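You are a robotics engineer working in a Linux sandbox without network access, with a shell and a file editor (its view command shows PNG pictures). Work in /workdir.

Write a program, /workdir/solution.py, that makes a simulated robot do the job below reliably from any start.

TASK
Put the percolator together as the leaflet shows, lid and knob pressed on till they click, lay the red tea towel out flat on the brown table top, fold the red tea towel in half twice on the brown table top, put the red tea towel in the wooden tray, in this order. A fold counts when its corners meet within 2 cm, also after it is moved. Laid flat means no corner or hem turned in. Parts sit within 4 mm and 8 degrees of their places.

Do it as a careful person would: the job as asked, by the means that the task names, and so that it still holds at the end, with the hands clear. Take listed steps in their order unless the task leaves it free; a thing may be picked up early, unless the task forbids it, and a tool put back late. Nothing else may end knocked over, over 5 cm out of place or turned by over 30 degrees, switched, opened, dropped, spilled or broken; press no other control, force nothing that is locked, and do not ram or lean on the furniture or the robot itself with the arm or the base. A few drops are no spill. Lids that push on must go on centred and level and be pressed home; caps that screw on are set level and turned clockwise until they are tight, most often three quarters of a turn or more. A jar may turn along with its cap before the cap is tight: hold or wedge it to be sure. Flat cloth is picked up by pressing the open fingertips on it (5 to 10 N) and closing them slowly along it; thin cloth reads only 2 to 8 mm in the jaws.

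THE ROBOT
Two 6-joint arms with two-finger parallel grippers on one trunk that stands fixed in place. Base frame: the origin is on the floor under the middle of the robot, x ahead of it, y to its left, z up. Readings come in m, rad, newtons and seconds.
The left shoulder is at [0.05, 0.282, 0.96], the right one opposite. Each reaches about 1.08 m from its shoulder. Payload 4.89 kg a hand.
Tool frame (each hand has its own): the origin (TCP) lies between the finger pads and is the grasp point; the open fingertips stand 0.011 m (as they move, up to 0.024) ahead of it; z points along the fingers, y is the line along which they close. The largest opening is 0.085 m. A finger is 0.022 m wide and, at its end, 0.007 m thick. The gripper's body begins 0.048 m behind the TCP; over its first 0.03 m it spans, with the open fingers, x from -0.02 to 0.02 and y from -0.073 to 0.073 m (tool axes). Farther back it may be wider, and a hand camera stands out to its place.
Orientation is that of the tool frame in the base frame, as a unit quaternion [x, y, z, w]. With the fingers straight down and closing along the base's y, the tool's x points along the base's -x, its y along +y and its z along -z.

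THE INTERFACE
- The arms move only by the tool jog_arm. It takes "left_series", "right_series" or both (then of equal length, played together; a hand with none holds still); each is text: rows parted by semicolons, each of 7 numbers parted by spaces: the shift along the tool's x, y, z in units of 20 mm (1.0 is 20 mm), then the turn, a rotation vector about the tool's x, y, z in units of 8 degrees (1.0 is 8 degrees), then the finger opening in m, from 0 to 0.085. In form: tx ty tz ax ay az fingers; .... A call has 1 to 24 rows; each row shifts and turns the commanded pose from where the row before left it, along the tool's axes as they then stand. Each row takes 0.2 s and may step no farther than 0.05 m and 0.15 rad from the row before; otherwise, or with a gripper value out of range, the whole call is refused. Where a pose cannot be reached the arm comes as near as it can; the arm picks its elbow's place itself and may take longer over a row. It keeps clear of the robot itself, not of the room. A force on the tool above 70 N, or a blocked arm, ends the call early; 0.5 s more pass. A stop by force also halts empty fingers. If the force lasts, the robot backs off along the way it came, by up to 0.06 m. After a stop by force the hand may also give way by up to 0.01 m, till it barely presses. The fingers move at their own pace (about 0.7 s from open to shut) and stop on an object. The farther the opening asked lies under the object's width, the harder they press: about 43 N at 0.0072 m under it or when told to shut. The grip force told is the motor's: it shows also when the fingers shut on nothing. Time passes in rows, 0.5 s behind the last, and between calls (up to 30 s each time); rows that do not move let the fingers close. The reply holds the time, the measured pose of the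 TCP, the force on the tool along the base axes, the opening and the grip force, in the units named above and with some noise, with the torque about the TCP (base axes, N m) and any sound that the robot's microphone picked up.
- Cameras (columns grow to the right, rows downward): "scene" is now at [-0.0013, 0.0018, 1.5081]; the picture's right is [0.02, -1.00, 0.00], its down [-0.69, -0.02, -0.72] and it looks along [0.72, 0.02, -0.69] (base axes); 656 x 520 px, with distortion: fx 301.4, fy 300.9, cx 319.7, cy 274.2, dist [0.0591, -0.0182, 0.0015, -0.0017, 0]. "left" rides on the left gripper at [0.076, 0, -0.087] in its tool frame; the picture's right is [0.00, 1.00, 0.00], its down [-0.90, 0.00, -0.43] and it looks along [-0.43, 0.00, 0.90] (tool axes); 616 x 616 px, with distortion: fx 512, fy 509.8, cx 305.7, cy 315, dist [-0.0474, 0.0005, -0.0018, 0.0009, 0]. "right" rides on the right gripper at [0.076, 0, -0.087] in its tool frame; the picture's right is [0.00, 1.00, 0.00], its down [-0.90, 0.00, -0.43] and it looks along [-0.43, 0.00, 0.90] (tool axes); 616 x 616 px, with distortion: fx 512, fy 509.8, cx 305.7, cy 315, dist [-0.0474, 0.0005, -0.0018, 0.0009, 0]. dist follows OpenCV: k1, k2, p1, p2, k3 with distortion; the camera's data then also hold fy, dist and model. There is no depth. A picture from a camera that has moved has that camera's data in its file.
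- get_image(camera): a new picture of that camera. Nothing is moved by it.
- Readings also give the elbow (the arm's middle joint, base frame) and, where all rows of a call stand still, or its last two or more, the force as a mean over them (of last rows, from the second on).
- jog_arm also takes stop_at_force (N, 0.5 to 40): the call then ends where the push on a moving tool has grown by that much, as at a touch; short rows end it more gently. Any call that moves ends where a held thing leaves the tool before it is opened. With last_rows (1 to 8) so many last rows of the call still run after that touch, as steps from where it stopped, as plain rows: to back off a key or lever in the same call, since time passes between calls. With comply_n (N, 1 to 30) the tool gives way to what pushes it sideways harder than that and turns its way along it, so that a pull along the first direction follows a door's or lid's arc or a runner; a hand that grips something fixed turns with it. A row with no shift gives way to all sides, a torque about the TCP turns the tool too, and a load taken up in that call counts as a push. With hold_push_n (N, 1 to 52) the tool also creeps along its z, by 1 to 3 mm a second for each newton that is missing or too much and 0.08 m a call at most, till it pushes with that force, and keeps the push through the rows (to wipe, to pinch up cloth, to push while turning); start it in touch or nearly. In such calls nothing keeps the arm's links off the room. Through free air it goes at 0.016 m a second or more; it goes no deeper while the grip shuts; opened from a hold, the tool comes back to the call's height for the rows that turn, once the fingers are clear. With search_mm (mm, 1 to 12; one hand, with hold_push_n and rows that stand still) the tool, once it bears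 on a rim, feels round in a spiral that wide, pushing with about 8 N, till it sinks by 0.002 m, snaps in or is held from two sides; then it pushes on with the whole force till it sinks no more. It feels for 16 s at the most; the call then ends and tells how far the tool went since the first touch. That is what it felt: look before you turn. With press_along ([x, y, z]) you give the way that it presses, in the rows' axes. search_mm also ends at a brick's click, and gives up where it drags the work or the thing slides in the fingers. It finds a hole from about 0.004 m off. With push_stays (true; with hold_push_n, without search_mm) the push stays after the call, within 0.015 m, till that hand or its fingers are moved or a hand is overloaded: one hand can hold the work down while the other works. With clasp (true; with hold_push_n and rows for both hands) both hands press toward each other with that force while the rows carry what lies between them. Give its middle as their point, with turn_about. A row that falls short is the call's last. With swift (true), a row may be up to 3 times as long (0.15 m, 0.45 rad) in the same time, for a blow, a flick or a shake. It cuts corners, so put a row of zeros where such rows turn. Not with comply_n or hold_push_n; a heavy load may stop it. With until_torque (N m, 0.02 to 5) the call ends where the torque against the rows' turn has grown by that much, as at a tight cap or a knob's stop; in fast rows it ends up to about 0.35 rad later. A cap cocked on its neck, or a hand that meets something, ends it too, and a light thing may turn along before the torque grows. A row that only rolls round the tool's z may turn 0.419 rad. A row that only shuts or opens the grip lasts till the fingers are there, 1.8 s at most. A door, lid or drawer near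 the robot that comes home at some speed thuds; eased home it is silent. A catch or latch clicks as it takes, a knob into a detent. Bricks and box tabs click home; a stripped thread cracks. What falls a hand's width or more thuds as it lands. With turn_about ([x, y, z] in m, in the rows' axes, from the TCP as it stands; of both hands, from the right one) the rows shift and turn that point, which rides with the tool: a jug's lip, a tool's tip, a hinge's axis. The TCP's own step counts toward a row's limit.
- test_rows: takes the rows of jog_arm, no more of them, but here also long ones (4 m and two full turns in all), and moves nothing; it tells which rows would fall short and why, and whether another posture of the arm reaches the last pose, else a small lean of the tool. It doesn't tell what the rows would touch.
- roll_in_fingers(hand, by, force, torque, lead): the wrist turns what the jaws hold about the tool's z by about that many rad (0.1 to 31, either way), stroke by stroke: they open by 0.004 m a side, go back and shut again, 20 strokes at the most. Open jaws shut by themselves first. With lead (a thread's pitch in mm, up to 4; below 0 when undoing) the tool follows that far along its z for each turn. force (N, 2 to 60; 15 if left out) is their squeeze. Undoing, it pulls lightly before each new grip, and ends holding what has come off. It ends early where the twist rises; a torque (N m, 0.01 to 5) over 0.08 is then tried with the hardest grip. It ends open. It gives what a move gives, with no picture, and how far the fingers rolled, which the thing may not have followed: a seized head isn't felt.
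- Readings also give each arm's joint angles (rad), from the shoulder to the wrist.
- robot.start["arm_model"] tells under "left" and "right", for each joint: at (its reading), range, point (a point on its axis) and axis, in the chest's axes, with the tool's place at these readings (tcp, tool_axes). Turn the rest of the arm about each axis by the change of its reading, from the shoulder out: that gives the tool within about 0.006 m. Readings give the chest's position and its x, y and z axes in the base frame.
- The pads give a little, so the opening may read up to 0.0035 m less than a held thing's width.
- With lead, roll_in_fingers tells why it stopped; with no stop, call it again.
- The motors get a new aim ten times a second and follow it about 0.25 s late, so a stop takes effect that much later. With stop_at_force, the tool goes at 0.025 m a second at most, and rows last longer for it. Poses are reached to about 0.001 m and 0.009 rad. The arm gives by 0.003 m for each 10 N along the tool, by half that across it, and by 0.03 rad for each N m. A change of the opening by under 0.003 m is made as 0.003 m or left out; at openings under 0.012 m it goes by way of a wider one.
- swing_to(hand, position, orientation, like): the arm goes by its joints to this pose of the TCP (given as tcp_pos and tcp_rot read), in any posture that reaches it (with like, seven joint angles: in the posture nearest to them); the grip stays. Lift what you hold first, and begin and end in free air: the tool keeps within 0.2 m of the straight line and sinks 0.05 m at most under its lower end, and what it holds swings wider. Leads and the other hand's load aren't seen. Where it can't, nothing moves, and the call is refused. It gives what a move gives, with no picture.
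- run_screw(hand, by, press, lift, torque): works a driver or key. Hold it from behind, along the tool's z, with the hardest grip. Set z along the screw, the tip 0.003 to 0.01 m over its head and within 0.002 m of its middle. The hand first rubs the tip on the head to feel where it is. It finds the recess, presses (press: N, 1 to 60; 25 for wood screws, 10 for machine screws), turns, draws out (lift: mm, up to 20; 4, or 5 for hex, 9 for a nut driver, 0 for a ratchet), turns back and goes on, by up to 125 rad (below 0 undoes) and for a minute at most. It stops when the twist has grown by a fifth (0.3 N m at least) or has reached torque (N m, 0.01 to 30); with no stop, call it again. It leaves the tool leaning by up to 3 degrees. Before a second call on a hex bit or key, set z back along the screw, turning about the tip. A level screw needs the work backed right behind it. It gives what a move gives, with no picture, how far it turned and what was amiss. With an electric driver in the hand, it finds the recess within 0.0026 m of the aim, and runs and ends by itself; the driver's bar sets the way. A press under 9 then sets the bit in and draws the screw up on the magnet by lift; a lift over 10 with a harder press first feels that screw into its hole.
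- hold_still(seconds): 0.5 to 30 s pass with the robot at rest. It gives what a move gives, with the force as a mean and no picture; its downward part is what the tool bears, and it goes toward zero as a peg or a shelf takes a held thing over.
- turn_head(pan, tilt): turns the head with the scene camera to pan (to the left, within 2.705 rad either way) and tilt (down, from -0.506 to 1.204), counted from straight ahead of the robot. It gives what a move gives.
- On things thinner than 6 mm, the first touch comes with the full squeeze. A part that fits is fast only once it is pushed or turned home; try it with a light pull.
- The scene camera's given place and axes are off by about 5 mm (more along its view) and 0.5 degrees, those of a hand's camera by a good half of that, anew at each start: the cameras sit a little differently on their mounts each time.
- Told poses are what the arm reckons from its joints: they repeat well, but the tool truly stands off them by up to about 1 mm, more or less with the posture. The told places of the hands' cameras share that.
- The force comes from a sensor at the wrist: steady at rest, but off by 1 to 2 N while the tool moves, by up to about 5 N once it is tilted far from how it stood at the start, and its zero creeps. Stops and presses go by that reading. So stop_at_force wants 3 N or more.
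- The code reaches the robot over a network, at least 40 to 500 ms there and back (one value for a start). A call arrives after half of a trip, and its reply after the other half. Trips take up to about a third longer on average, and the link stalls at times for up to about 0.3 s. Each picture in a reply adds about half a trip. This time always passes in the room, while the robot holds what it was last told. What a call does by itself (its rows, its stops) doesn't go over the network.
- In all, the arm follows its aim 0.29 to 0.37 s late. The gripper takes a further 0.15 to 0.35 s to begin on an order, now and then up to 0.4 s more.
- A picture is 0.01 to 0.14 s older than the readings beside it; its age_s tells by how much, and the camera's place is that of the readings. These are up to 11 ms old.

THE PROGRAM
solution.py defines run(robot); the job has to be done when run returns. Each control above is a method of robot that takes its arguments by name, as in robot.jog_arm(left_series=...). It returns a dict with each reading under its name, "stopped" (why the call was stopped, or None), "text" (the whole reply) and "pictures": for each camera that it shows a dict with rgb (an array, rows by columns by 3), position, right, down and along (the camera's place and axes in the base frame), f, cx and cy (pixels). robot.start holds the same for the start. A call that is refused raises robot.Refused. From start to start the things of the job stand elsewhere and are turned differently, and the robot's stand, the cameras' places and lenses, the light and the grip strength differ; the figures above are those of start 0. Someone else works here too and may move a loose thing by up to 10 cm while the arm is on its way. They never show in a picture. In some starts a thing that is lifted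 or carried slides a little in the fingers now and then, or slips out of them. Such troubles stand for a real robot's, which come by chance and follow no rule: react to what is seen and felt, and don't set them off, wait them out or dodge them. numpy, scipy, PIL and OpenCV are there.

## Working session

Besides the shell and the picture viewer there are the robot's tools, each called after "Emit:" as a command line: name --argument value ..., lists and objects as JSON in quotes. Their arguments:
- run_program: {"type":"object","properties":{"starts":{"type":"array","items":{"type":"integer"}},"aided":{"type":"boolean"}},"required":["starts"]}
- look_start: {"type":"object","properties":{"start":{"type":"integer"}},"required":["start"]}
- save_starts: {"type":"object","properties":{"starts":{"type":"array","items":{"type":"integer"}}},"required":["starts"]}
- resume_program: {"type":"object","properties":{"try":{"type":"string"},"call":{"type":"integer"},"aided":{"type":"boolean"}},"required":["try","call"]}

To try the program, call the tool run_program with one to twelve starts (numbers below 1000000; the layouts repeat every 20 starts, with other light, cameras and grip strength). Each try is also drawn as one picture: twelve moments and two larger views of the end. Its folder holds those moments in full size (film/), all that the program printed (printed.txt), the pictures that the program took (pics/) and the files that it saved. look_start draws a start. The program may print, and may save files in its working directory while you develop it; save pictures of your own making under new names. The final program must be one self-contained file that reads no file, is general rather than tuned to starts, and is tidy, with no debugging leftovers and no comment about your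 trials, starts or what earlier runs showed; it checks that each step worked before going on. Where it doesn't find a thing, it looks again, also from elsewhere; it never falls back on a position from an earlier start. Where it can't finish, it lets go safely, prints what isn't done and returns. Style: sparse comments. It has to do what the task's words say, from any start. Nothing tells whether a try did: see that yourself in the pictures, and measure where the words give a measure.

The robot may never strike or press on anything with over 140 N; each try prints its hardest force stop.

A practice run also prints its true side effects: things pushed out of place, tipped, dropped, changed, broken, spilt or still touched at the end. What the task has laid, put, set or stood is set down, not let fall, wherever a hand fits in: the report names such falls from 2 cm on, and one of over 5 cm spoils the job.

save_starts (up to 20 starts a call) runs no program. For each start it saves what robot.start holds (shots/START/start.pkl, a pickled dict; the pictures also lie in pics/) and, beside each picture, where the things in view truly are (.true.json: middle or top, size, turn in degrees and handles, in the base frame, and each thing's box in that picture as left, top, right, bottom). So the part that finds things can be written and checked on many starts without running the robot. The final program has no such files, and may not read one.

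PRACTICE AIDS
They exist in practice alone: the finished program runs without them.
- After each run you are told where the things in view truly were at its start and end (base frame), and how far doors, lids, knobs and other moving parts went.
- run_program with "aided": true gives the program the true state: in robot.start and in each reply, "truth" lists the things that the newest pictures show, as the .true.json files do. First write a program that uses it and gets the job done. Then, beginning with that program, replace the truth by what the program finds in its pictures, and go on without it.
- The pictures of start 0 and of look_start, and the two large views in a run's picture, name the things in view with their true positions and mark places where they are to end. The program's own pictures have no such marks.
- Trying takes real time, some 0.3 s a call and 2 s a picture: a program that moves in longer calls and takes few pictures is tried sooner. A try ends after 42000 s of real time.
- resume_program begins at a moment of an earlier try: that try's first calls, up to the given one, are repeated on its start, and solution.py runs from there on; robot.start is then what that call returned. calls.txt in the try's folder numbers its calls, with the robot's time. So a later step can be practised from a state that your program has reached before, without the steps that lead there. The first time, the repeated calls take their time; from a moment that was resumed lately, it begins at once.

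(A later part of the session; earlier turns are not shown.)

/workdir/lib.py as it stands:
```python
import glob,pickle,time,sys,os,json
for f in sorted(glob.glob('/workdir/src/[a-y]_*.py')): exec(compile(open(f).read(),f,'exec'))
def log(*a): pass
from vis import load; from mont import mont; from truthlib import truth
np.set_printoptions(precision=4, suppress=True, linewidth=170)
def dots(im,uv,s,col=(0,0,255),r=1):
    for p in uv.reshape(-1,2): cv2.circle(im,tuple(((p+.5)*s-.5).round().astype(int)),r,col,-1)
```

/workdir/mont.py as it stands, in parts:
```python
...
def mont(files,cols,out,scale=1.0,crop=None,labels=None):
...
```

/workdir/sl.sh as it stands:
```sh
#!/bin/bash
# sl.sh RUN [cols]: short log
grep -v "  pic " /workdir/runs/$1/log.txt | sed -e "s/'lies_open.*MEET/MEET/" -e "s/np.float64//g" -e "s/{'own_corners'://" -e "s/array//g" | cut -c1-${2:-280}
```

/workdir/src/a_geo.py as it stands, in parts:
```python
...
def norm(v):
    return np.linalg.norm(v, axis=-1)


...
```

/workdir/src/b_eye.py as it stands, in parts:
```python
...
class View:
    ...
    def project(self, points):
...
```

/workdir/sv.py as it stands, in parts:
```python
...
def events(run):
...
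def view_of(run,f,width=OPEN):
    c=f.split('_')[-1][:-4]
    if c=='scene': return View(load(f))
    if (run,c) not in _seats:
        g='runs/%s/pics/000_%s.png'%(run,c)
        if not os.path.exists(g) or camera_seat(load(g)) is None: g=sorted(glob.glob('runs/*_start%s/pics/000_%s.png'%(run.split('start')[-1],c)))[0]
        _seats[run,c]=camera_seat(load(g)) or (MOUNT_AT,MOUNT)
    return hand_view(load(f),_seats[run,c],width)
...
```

View /workdir/v/a.png

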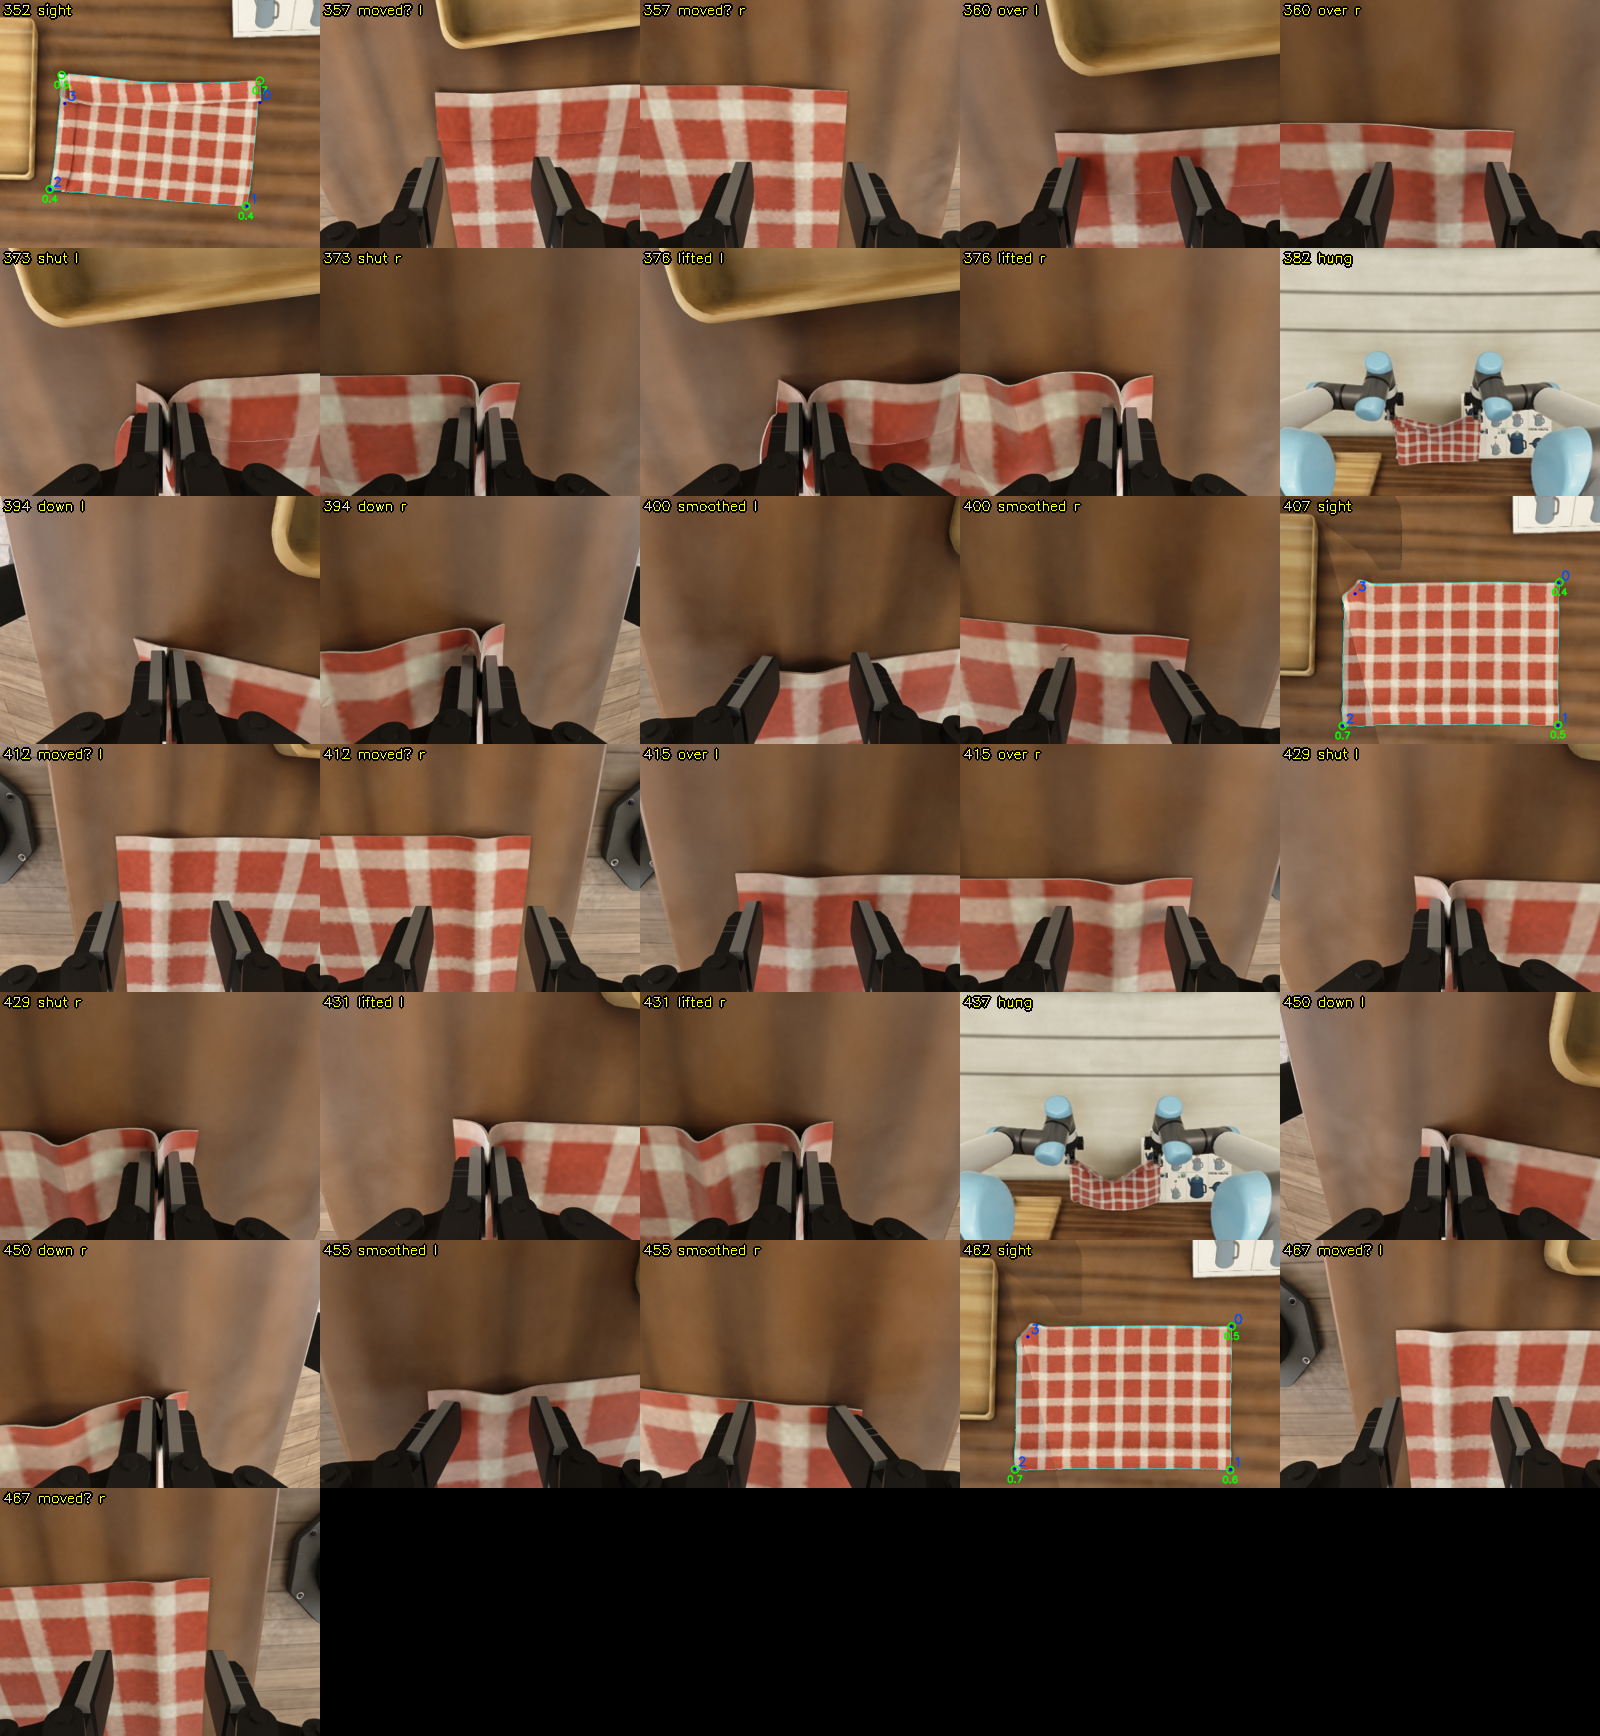

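```bash
cd /workdir && cat > t19.py <<'E'
# t19.py RUN corner t0 t1 : close crops round one true corner in all hand pictures
exec(open('sv.py').read().split("if __name__")[0])
run,c,t0,t1=sys.argv[1],int(sys.argv[2]),float(sys.argv[3]),float(sys.argv[4]); ims=[];labels=[]
for e in events(run):
    if not t0<=e['t']<=t1 or e['K'] is None: continue
    for f in e['pics'][-2:]:
        if 'scene' in f: continue
        v=view_of(run,f); p=e['K'][c]; uv=v.project(p); d=norm(p-v.pos)
        if (p-v.pos)@v.R[:,2]<0.03 or uv.min()<10 or uv.max()>606: continue
        r=int(0.06/d*512); im=cv2.getRectSubPix(v.rgb[...,::-1].copy(),(2*r,2*r),tuple(map(float,uv))); im=cv2.resize(im,(400,400),interpolation=cv2.INTER_CUBIC)
        cv2.circle(im,(200,200),3,(255,0,0),-1); ims.append(im); labels.append('%.0f %s %s'%(e['t'],e['what'],f.split('_')[-1][0]))
cols=6 if len(ims)>15 else 5
mont(ims,cols,'v/a.png',1600/cols/400,labels=labels)
E
python3 t19.py 037_start123 3 150 520
```

```text
(no output)
```

View /workdir/v/a.png

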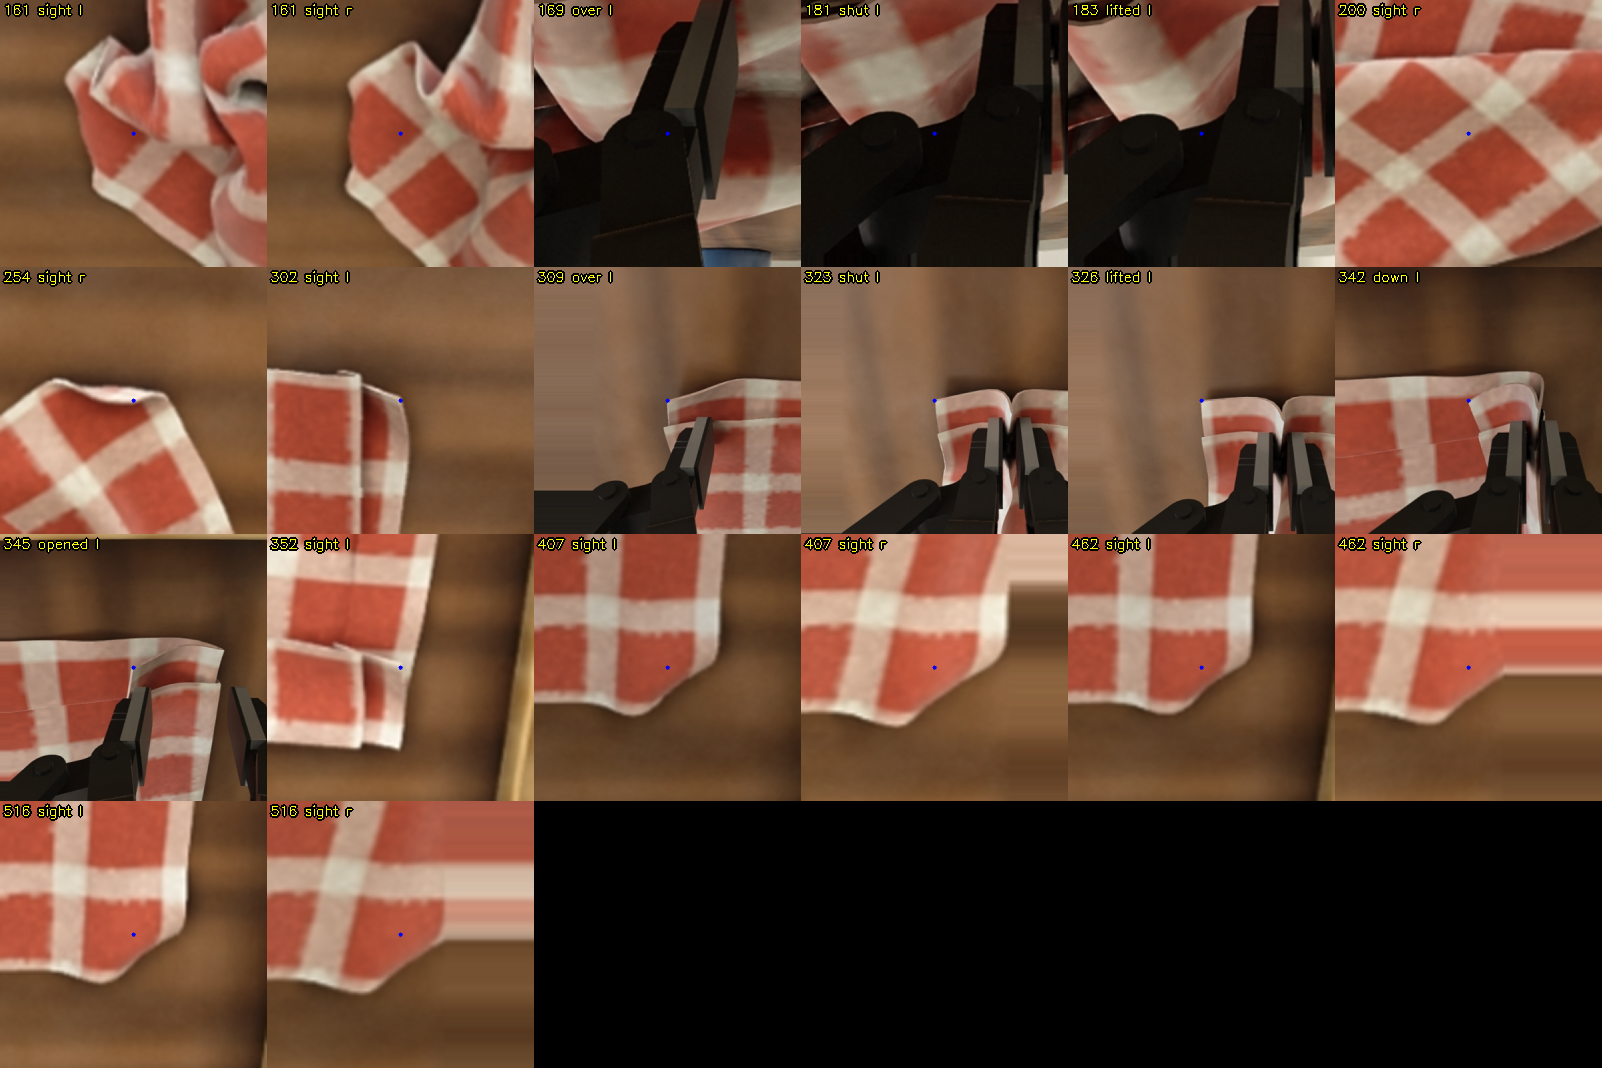

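```bash
cd /workdir && cat > t20.py <<'E'
# t20.py RUN t0 t1 : zoomed scene pictures of the hanging towel
exec(open('sv.py').read().split("if __name__")[0])
ims=[];labels=[]
for a in sys.argv[1:]:
  run,t0,t1=a.split(':'); t0=float(t0); t1=float(t1)
  for e in events(run):
    if t0<=e['t']<=t1 and e['what'] in('hung','covered') and e['pics']:
        f=e['pics'][-1]; v=view_of(run,f); uv=v.project(e['K']); c=(uv.min(0)+uv.max(0))/2; r=int(max(np.ptp(uv,axis=0).max()/2+18,60))
        im=cv2.resize(cv2.getRectSubPix(v.rgb[...,::-1].copy(),(2*r,2*r),tuple(map(float,c))),(500,500),interpolation=cv2.INTER_CUBIC)
        for i,p in enumerate((uv-c)*250/r+250): cv2.circle(im,tuple(p.astype(int)),3,(255,0,0),-1); cv2.putText(im,str(i),tuple(p.astype(int)+5),0,0.8,(255,60,0),2)
        ims.append(im); labels.append('%s %.0f %s'%(run[-3:],e['t'],e['what']))
cols=6 if len(ims)>15 else 5 if len(ims)>8 else 4
mont(ims,cols,'v/a.png',1600/cols/500,labels=labels)
E
python3 t20.py 037_start123:370:800; grep " hung " runs/037_start123/log.txt | cut -c1-260 | sed "s/array//g"
```

```text
191.4 hung [(([ 0.758 , -0.2497,  1.2295]), 2.4)] {'own_corners': [[0.815, -0.274, 0.77], [0.783, -0.309, 0.856], [0.744, -0.262, 1.189], [0.739, -0.258, 1.005]], 'lies_open': 0.11, 'top_z': 1.222} 
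229.5 hung [(([0.5613, 0.1603, 1.0547]), 2.4), (([ 0.5608, -0.1617,  1.0542]), 1.5)] {'own_corners': [[0.558, -0.181, 1.011], [0.537, -0.092, 0.829], [0.568, 0.193, 1.028], [0.541, 0.075, 0.833]], 'lies_open': 0.2, 'top_z': 1.05} 
282.1 hung [(([0.558 , 0.1534, 1.053 ]), 2.4), (([ 0.5591, -0.1522,  1.0534]), 2.7)] {'own_corners': [[0.569, -0.206, 0.813], [0.55, -0.174, 1.014], [0.565, 0.186, 1.025], [0.607, 0.138, 0.808]], 'lies_open': 0.14, 'top_z': 1.048} 
331.6 hung [(([0.5598, 0.1589, 1.054 ]), 6.3), (([ 0.5608, -0.1585,  1.0547]), 2.4)] {'own_corners': [[0.549, -0.18, 1.017], [0.565, -0.167, 0.805], [0.56, 0.192, 0.822], [0.542, 0.181, 1.001]], 'lies_open': 0.14, 'top_z': 1.047} 
382.0 hung [(([0.9273, 0.1599, 1.0248]), 4.8), (([ 0.9279, -0.1603,  1.0246]), 2.4)] {'own_corners': [[0.944, -0.196, 0.785], [0.933, -0.183, 0.989], [0.929, 0.177, 0.991], [0.959, 0.167, 0.792]], 'lies_open': 0.15, 'top_z': 1.019} 
436.9 hung [(([0.9267, 0.1595, 1.0256]), 2.7), (([ 0.9289, -0.1618,  1.0236]), 2.7)] {'own_corners': [[0.972, -0.206, 0.785], [0.941, -0.182, 0.984], [0.938, 0.18, 0.986], [0.95, 0.174, 0.796]], 'lies_open': 0.2, 'top_z': 1.019} 
492.4 hung [(([0.9276, 0.1608, 1.0258]), 2.7), (([ 0.9285, -0.1602,  1.0245]), 2.7)] {'own_corners': [[0.968, -0.206, 0.786], [0.943, -0.181, 0.986], [0.944, 0.181, 0.987], [0.945, 0.177, 0.796]], 'lies_open': 0.22, 'top_z': 1.019} 
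546.5 hung [(([0.9284, 0.1592, 1.0243]), 2.7), (([ 0.9267, -0.16  ,  1.0257]), 2.7)] {'own_corners': [[0.971, -0.209, 0.788], [0.935, -0.181, 0.987], [0.941, 0.179, 0.985], [0.945, 0.174, 0.795]], 'lies_open': 0.21, 'top_z': 1.019} 
600.1 hung [(([0.9291, 0.1606, 1.0233]), 2.4), (([ 0.928 , -0.1591,  1.0236]), 2.7)] {'own_corners': [[0.97, -0.206, 0.786], [0.943, -0.18, 0.985], [0.94, 0.181, 0.984], [0.948, 0.178, 0.798]], 'lies_open': 0.23, 'top_z': 1.017} 
656.3 hung [(([0.9281, 0.1596, 1.0243]), 2.7), (([ 0.9289, -0.1596,  1.0234]), 2.7)] {'own_corners': [[0.98, -0.203, 0.786], [0.942, -0.18, 0.984], [0.935, 0.179, 0.986], [0.948, 0.172, 0.795]], 'lies_open': 0.2, 'top_z': 1.017} 
710.8 hung [(([0.9293, 0.1594, 1.0233]), 2.7), (([ 0.9284, -0.1596,  1.0237]), 2.4)] {'own_corners': [[0.955, -0.215, 0.789], [0.944, -0.179, 0.985], [0.945, 0.179, 0.984], [0.941, 0.167, 0.792]], 'lies_open': 0.2, 'top_z': 1.017} 
767.8 hung [(([0.9281, 0.1588, 1.023 ]), 2.4), (([ 0.9281, -0.1611,  1.0236]), 2.4)] {'own_corners': [[0.984, -0.204, 0.788], [0.941, -0.181, 0.984], [0.94, 0.178, 0.984], [0.952, 0.17, 0.797]], 'lies_open': 0.2, 'top_z': 1.017} 
```

View /workdir/v/a.png

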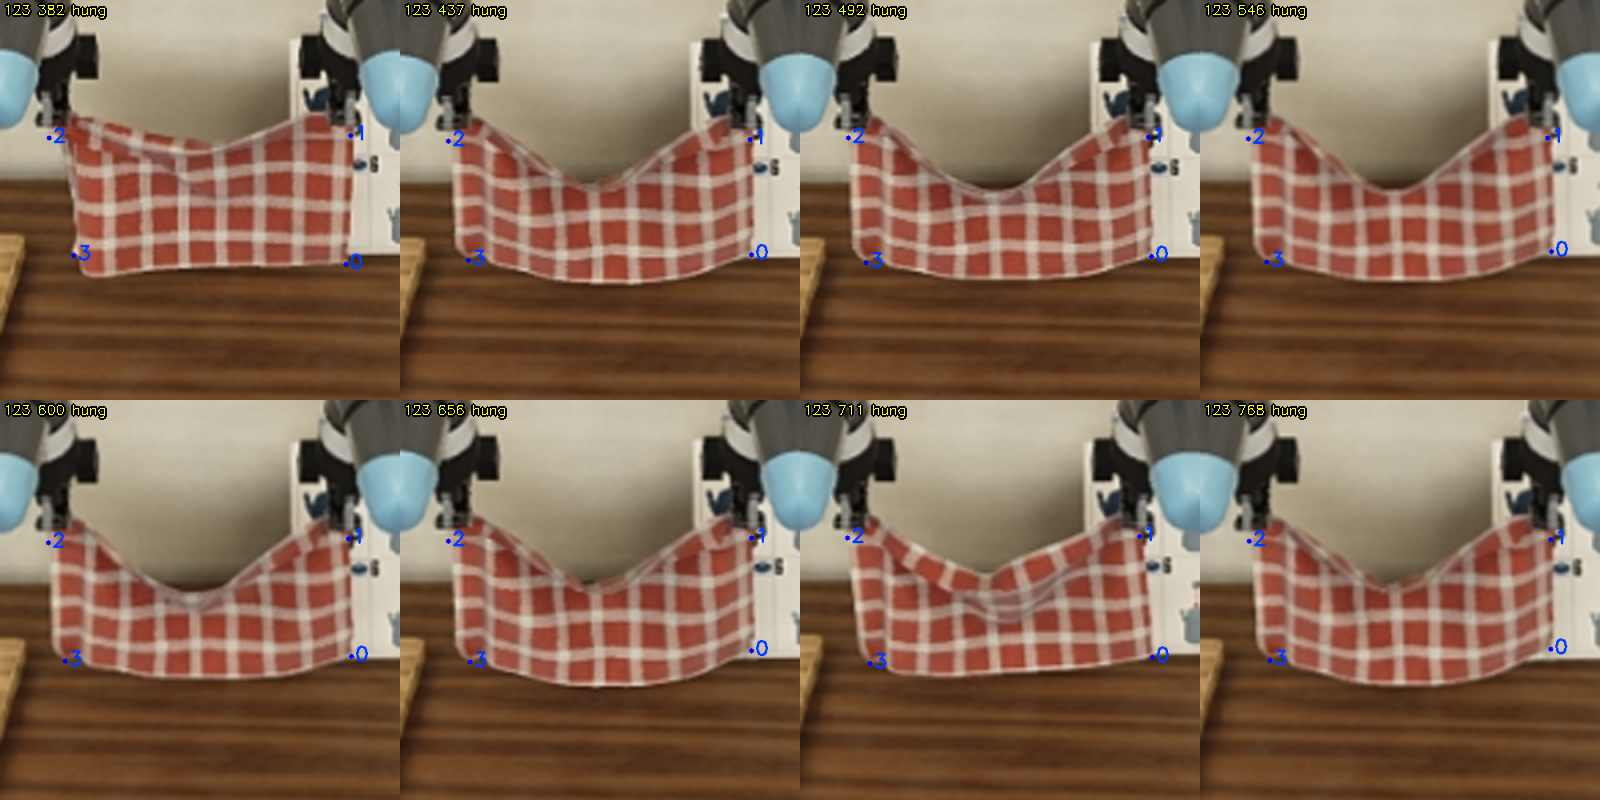

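```bash
cd /workdir && python3 t19.py 037_start117 3 255 750 && cp v/a.png v/b.png && python3 t19.py 037_start119 3 320 790
```

```text
(no output)
```

View /workdir/v/b.png

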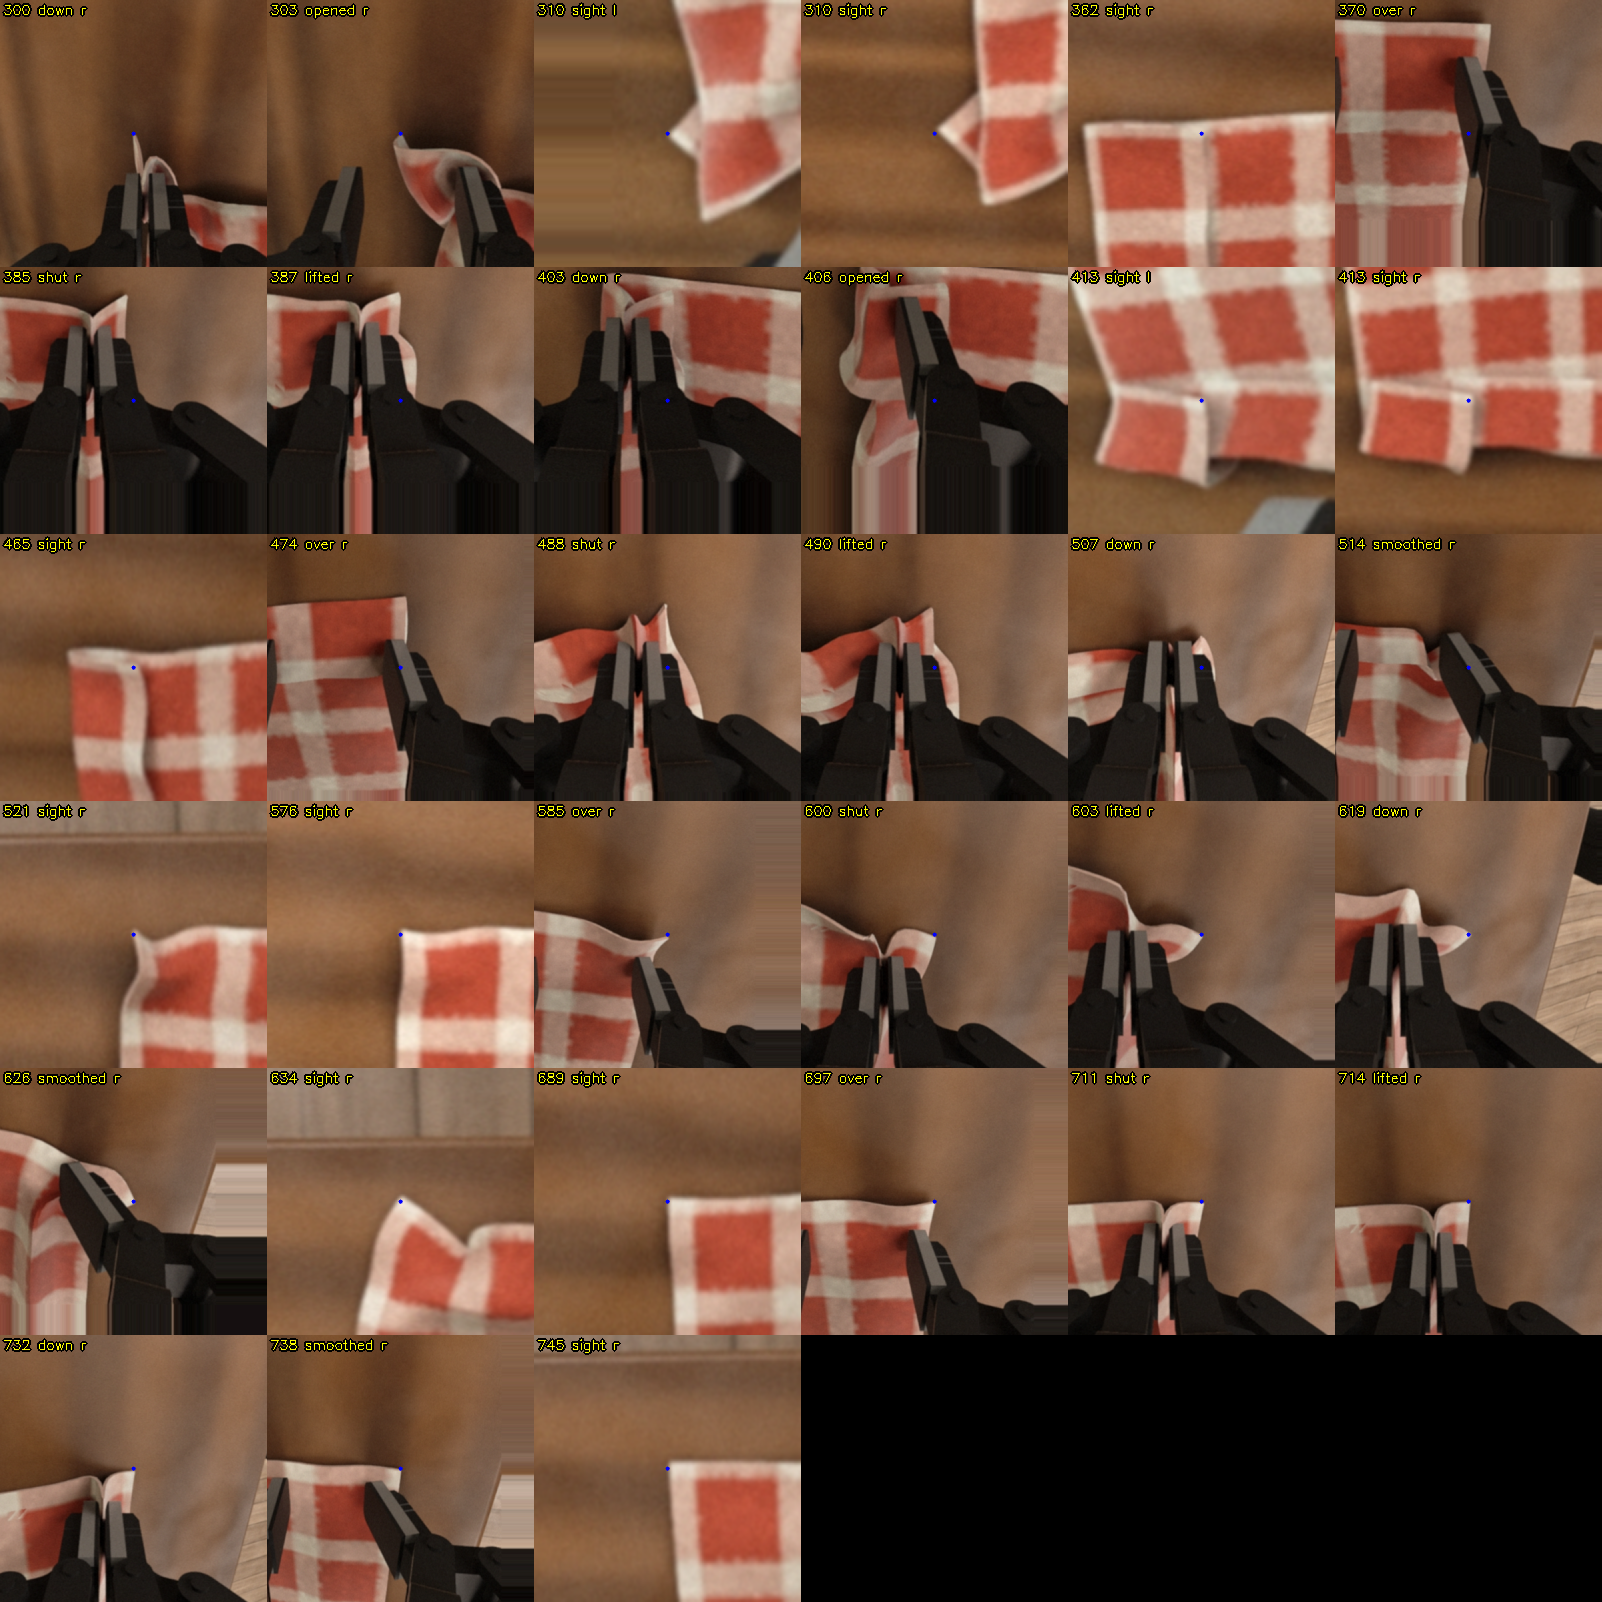

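View /workdir/v/a.png

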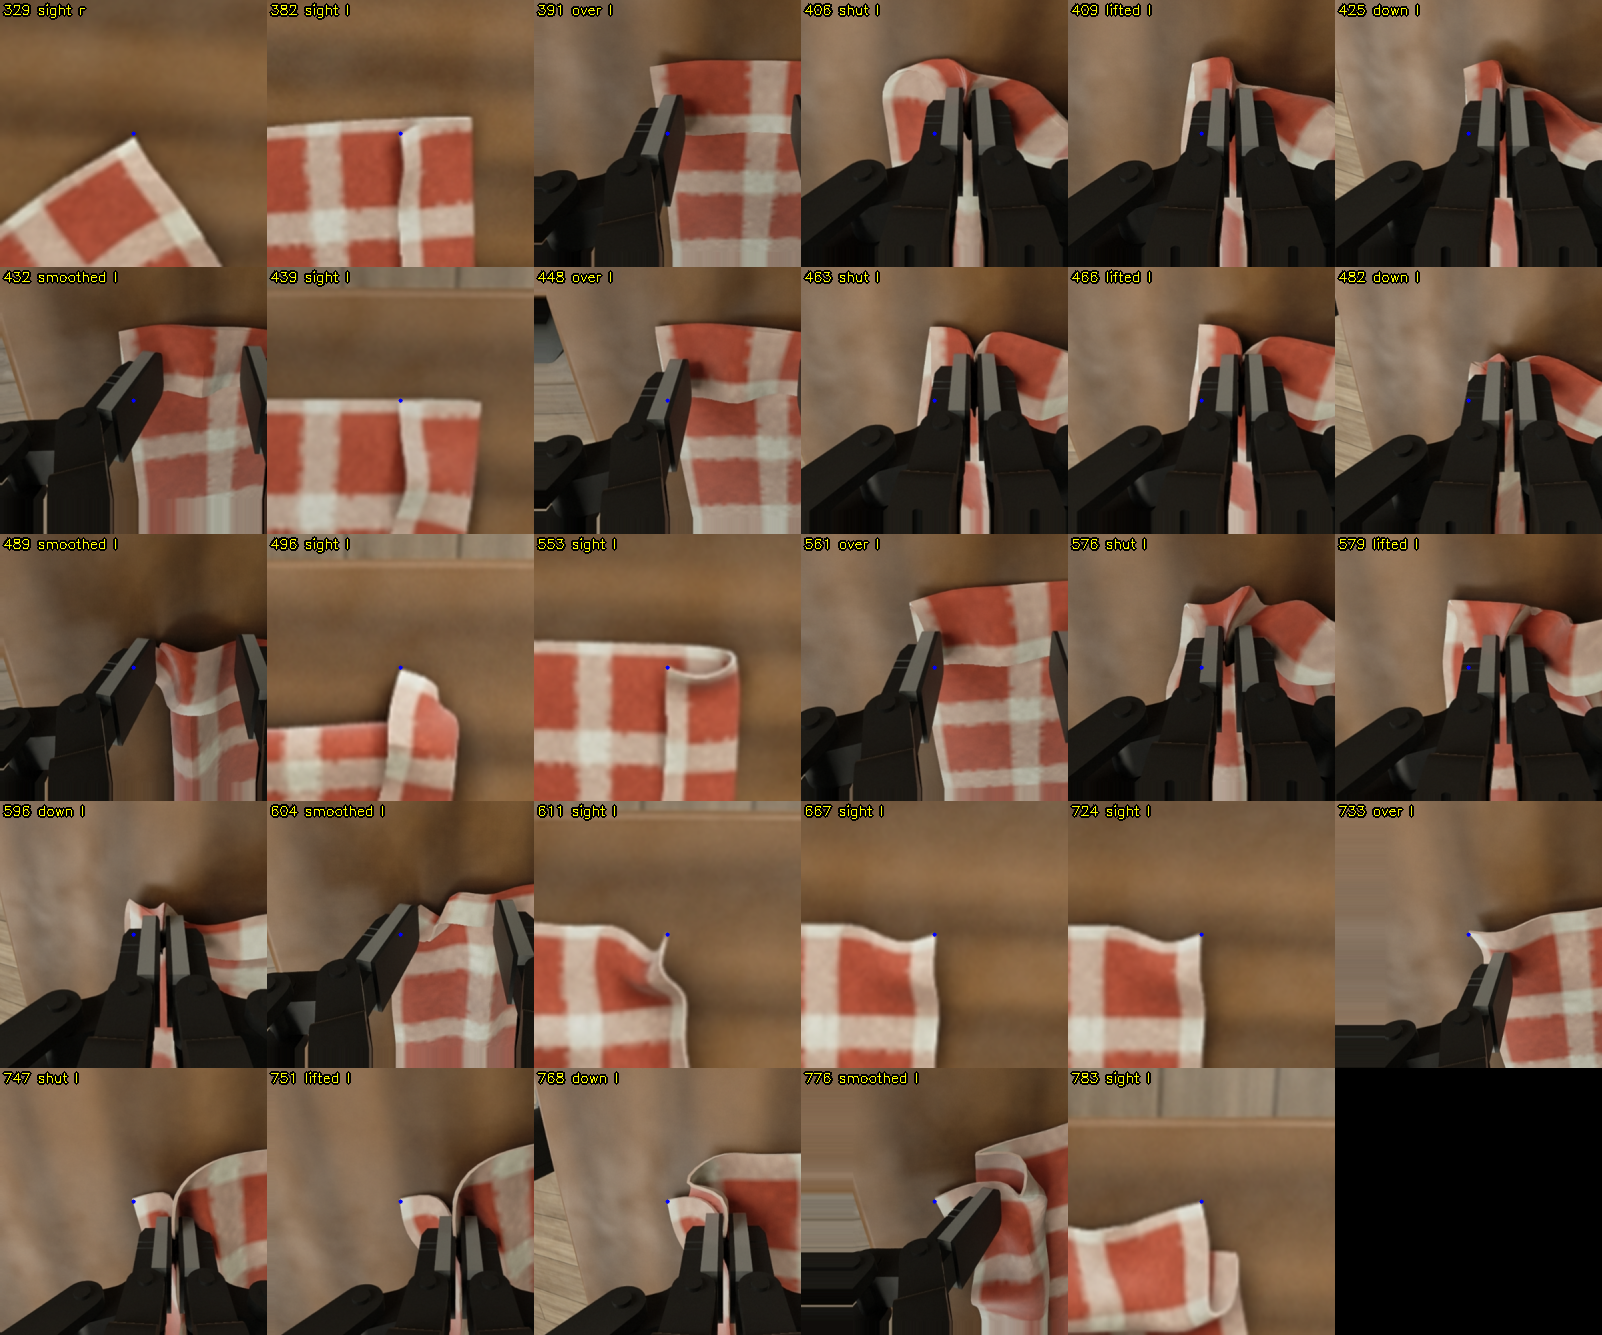

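```bash
cd /workdir && python3 sv.py 037_start114 180 560 && ./sl.sh 037_start114 200 | awk '$1>180 && $1<560' | grep -v "moved?\|over\|shut\|opened\|down\|!!"
```

```text
186.4 sight True [0.8025 0.1074] [([0.779, -0.019], 87, (0.44)), ([0.871, -0.03], 86, (0.18)), ([0.715, 0.177], 99, (-0.24)), ([0.794, 0.265], 86, (-0.36)), ([0.722, 0.219], 118, (-2.34)), ([0.831, 0.
186.4 == first [ 0.7786 -0.019 ]
198.5 level [(-1.4)] [(1.1)]
207.4 lifted [(([0.743 , 0.0338, 0.7693]), 3.9, ([-0., -1.,  1.]))]  [[0.761, 0.176, 0.755], [0.758, 0.225, 0.741], [0.745, 0.002, 0.741], [0.861, -0.034, 0.741]], 'lies_open': 0.25, 'top_z': 0.806} 
214.2 hung [(([0.759 , 0.199 , 1.2307]), 3.9)]  [[0.85, 0.221, 0.878], [0.748, 0.211, 0.942], [0.758, 0.222, 1.189], [0.75, 0.154, 1.079]], 'lies_open': 0.13, 'top_z': 1.24} 
223.0 sight False [ 0.816  -0.0567] [([0.81, 0.09], 93, (0.3)), ([0.874, 0.068], 112, (-0.33))]  [[0.863, 0.065, 0.741], [0.787, 0.051, 0.741], [0.722, -0.24, 0.751], [0.709, -0.195, 0.747]], 'lies_op
223.0 == second [0.8098 0.0902] 0.3 0.348 0.349
235.1 level [(-1.1)] [(2.7)]
244.4 lifted [(([0.8615, 0.0558, 0.7713]), 6.7, ([-0.,  0.,  0.]))]  [[0.863, 0.073, 0.741], [0.806, 0.042, 0.741], [0.722, -0.24, 0.751], [0.709, -0.195, 0.747]], 'lies_open': 0.25, 'top_z': 0.787} 
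250.4 hung [(([0.5611, 0.158 , 1.0564]), 6.7), (([ 0.5611, -0.1594,  1.0544]), 3.9)]  [[0.562, 0.177, 1.024], [0.545, 0.13, 0.979], [0.554, -0.181, 1.014], [0.576, -0.125, 0.823]], 'lies_open': 0.21, 
254.7 taut 0.3725046845343022 [-0.1 -2.9 -0.2] [0.  1.6 0.4]
270.1 sight False [ 0.854  -0.0175] [([0.699, -0.118], 90, (0.71)), ([0.916, -0.187], 98, (-0.3))]  [[0.9, 0.208, 0.756], [0.854, 0.149, 0.741], [0.867, -0.179, 0.742], [0.701, -0.119, 0.741]], 'lies_
270.1 == second [ 0.6992 -0.1184] 0.71 0.36 0.375
281.4 level [(-0.3)] [(1.6)]
290.7 lifted [(([ 0.7592, -0.1208,  0.7716]), 2.8, ([ 0., -0.,  0.]))]  [[0.9, 0.208, 0.756], [0.854, 0.149, 0.741], [0.86, -0.18, 0.743], [0.736, -0.134, 0.741]], 'lies_open': 0.47, 'top_z': 0.781} 
296.6 hung [(([0.5605, 0.1591, 1.0547]), 6.4), (([ 0.5598, -0.1596,  1.0541]), 2.8)]  [[0.562, 0.179, 1.02], [0.533, 0.126, 0.986], [0.576, -0.163, 0.806], [0.555, -0.181, 1.013]], 'lies_open': 0.19, 
301.0 taut 0.3788052005978799 [ 0.1 -2.8 -0.3] [0.3 2.6 0.2]
316.4 sight False [ 0.8539 -0.0356] [([0.937, -0.193], 90, (0.77)), ([0.701, -0.126], 86, (0.64)), ([0.853, 0.134], 113, (-1.11))]  [[0.9, 0.211, 0.752], [0.865, 0.141, 0.741], [0.701, -0.127, 0.741],
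316.4 == second [ 0.7012 -0.1262] 0.64 0.368 0.387
327.7 level [(-0.3)] [(1.3)]
337.0 lifted [(([ 0.7623, -0.1252,  0.7709]), 2.8, ([-0., -0., -0.]))]  [[0.9, 0.211, 0.752], [0.865, 0.141, 0.741], [0.739, -0.142, 0.741], [0.896, -0.187, 0.743]], 'lies_open': 0.37, 'top_z': 0.784}
343.2 hung [(([0.5588, 0.1579, 1.0531]), 5.3), (([ 0.5596, -0.159 ,  1.054 ]), 2.8)]  [[0.56, 0.178, 1.017], [0.531, 0.12, 0.988], [0.552, -0.183, 1.014], [0.616, -0.157, 0.88]], 'lies_open': 0.19, 't
349.6 taut 0.40090440256998927 [-0.4 -3.7 -0.2] [-0.2  2.6  0.5]
365.2 sight False [0.9116 0.0106] [([0.865, -0.185], 91, (0.32)), ([0.843, 0.15], 124, (-1.38)), ([0.893, -0.192], 128, (-2.05))]  [[0.902, 0.221, 0.75], [0.859, 0.158, 0.741], [0.898, -0.193, 0.741],
365.2 == second [ 0.8651 -0.1849] 0.32 0.386 0.393
377.0 level [(-0.6)] [(2.2)]
385.9 lifted [(([ 0.926 , -0.1779,  0.7716]), 2.0, ([ 0., -0.,  0.]))]  [[0.902, 0.221, 0.75], [0.86, 0.156, 0.741], [0.933, -0.191, 0.742], [0.921, -0.118, 0.743]], 'lies_open': 0.22, 'top_z': 0.782}
392.1 hung [(([0.5587, 0.1609, 1.0533]), 4.8), (([ 0.5608, -0.1595,  1.0543]), 2.0)]  [[0.56, 0.18, 1.015], [0.528, 0.124, 0.99], [0.571, -0.196, 0.985], [0.615, -0.153, 0.873]], 'lies_open': 0.19, 't
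398.6 taut 0.40750447850299754 [-0.5 -3.7 -0.3] [0.3 3.1 0.6]
414.1 sight False [0.8945 0.0074] [([0.818, -0.089], 86, (0.37)), ([0.888, -0.193], 92, (-0.62)), ([0.919, -0.181], 117, (-1.16)), ([0.843, 0.148], 120, (-1.24))]  [[0.9, 0.221, 0.748], [0.859, 0.156,
414.1 == second [ 0.8179 -0.0895] 0.37 0.298 0.391
425.1 level [(0.5)] [(2.2)]
434.9 lifted [(([ 0.8667, -0.1241,  0.773 ]), 3.1, ([ 0., -0.,  0.]))]  [[0.9, 0.22, 0.748], [0.864, 0.15, 0.741], [0.865, -0.183, 0.741], [0.861, -0.144, 0.741]], MEET [ 39  79 294 333 366 405]
440.8 hung [(([0.5596, 0.1591, 1.0543]), 4.8), (([ 0.5605, -0.1591,  1.0548]), 3.1)]  [[0.561, 0.178, 1.014], [0.527, 0.112, 1.004], [0.558, -0.188, 0.981], [0.559, -0.18, 0.98]], MEET [  8  75 295 30
444.2 taut 0.3569013589214813 [ 0.1 -2.2  0.5] [0.  2.1 0.2]
459.7 sight False [ 0.9143 -0.0048] [([1.001, -0.137], 89, (0.25)), ([0.935, -0.195], 90, (0.17)), ([0.895, -0.176], 98, (-0.49)), ([0.85, 0.122], 120, (-1.23))]  [[0.902, 0.197, 0.747], [0.863, 0.131
459.7 == second [ 1.001  -0.1372] 0.25 0.335 0.377
471.2 level [(1.0)] [(2.4)]
480.9 lifted [(([ 0.9466, -0.1069,  0.7723]), 2.5, ([1., 0., 0.]))]  [[0.903, 0.197, 0.748], [0.865, 0.13, 0.741], [0.942, -0.173, 0.741], [0.935, -0.176, 0.746]], MEET [  9  77 313 314 372 374]
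487.9 hung [(([0.5599, 0.1425, 1.0538]), 4.5), (([ 0.5597, -0.1422,  1.053 ]), 2.0)]  [[0.562, 0.161, 1.012], [0.534, 0.105, 0.99], [0.53, -0.141, 0.987], [0.579, -0.169, 0.89]], 'lies_open': 0.15, 't
493.0 taut 0.35870034848045523 [-0.6 -2.4  0. ] [0.3 2.3 0.3]
508.6 sight False [ 0.8901 -0.0188] [([0.791, -0.124], 95, (0.41)), ([0.928, -0.176], 105, (-0.16)), ([0.942, 0.021], 108, (-1.29)), ([0.857, 0.12], 125, (-1.52)), ([0.924, 0.2], 78, (-2.1)), ([0.938,
508.6 == second [ 0.7911 -0.1237] 0.41 0.317 0.364
519.9 level [(0.8)] [(2.2)]
529.4 lifted [(([ 0.8434, -0.1481,  0.7721]), 2.8, ([0., 0., 1.]))]  [[0.903, 0.197, 0.746], [0.868, 0.131, 0.741], [0.851, -0.159, 0.744], [0.827, -0.166, 0.741]], MEET [ 25  75 291 300 360 371]
535.3 hung [(([0.5599, 0.1605, 1.0537]), 3.9), (([ 0.5606, -0.1577,  1.0551]), 2.8)]  [[0.561, 0.179, 1.011], [0.53, 0.115, 1.004], [0.56, -0.166, 1.018], [0.562, -0.179, 0.988]], MEET [ 33  71 283 29
539.1 taut 0.3655027359678721 [-0.3 -2.1  0.1] [-0.2  1.3  0.4]
554.5 sight False [0.9103 0.002 ] [([0.892, -0.181], 83, (-0.41)), ([0.987, -0.12], 121, (-0.55)), ([0.847, 0.129], 120, (-1.18))]  [[0.902, 0.201, 0.743], [0.862, 0.136, 0.741], [0.913, -0.169, 0.746
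554.5 == second [ 0.9873 -0.1203] -0.55 0.319 0.364
```

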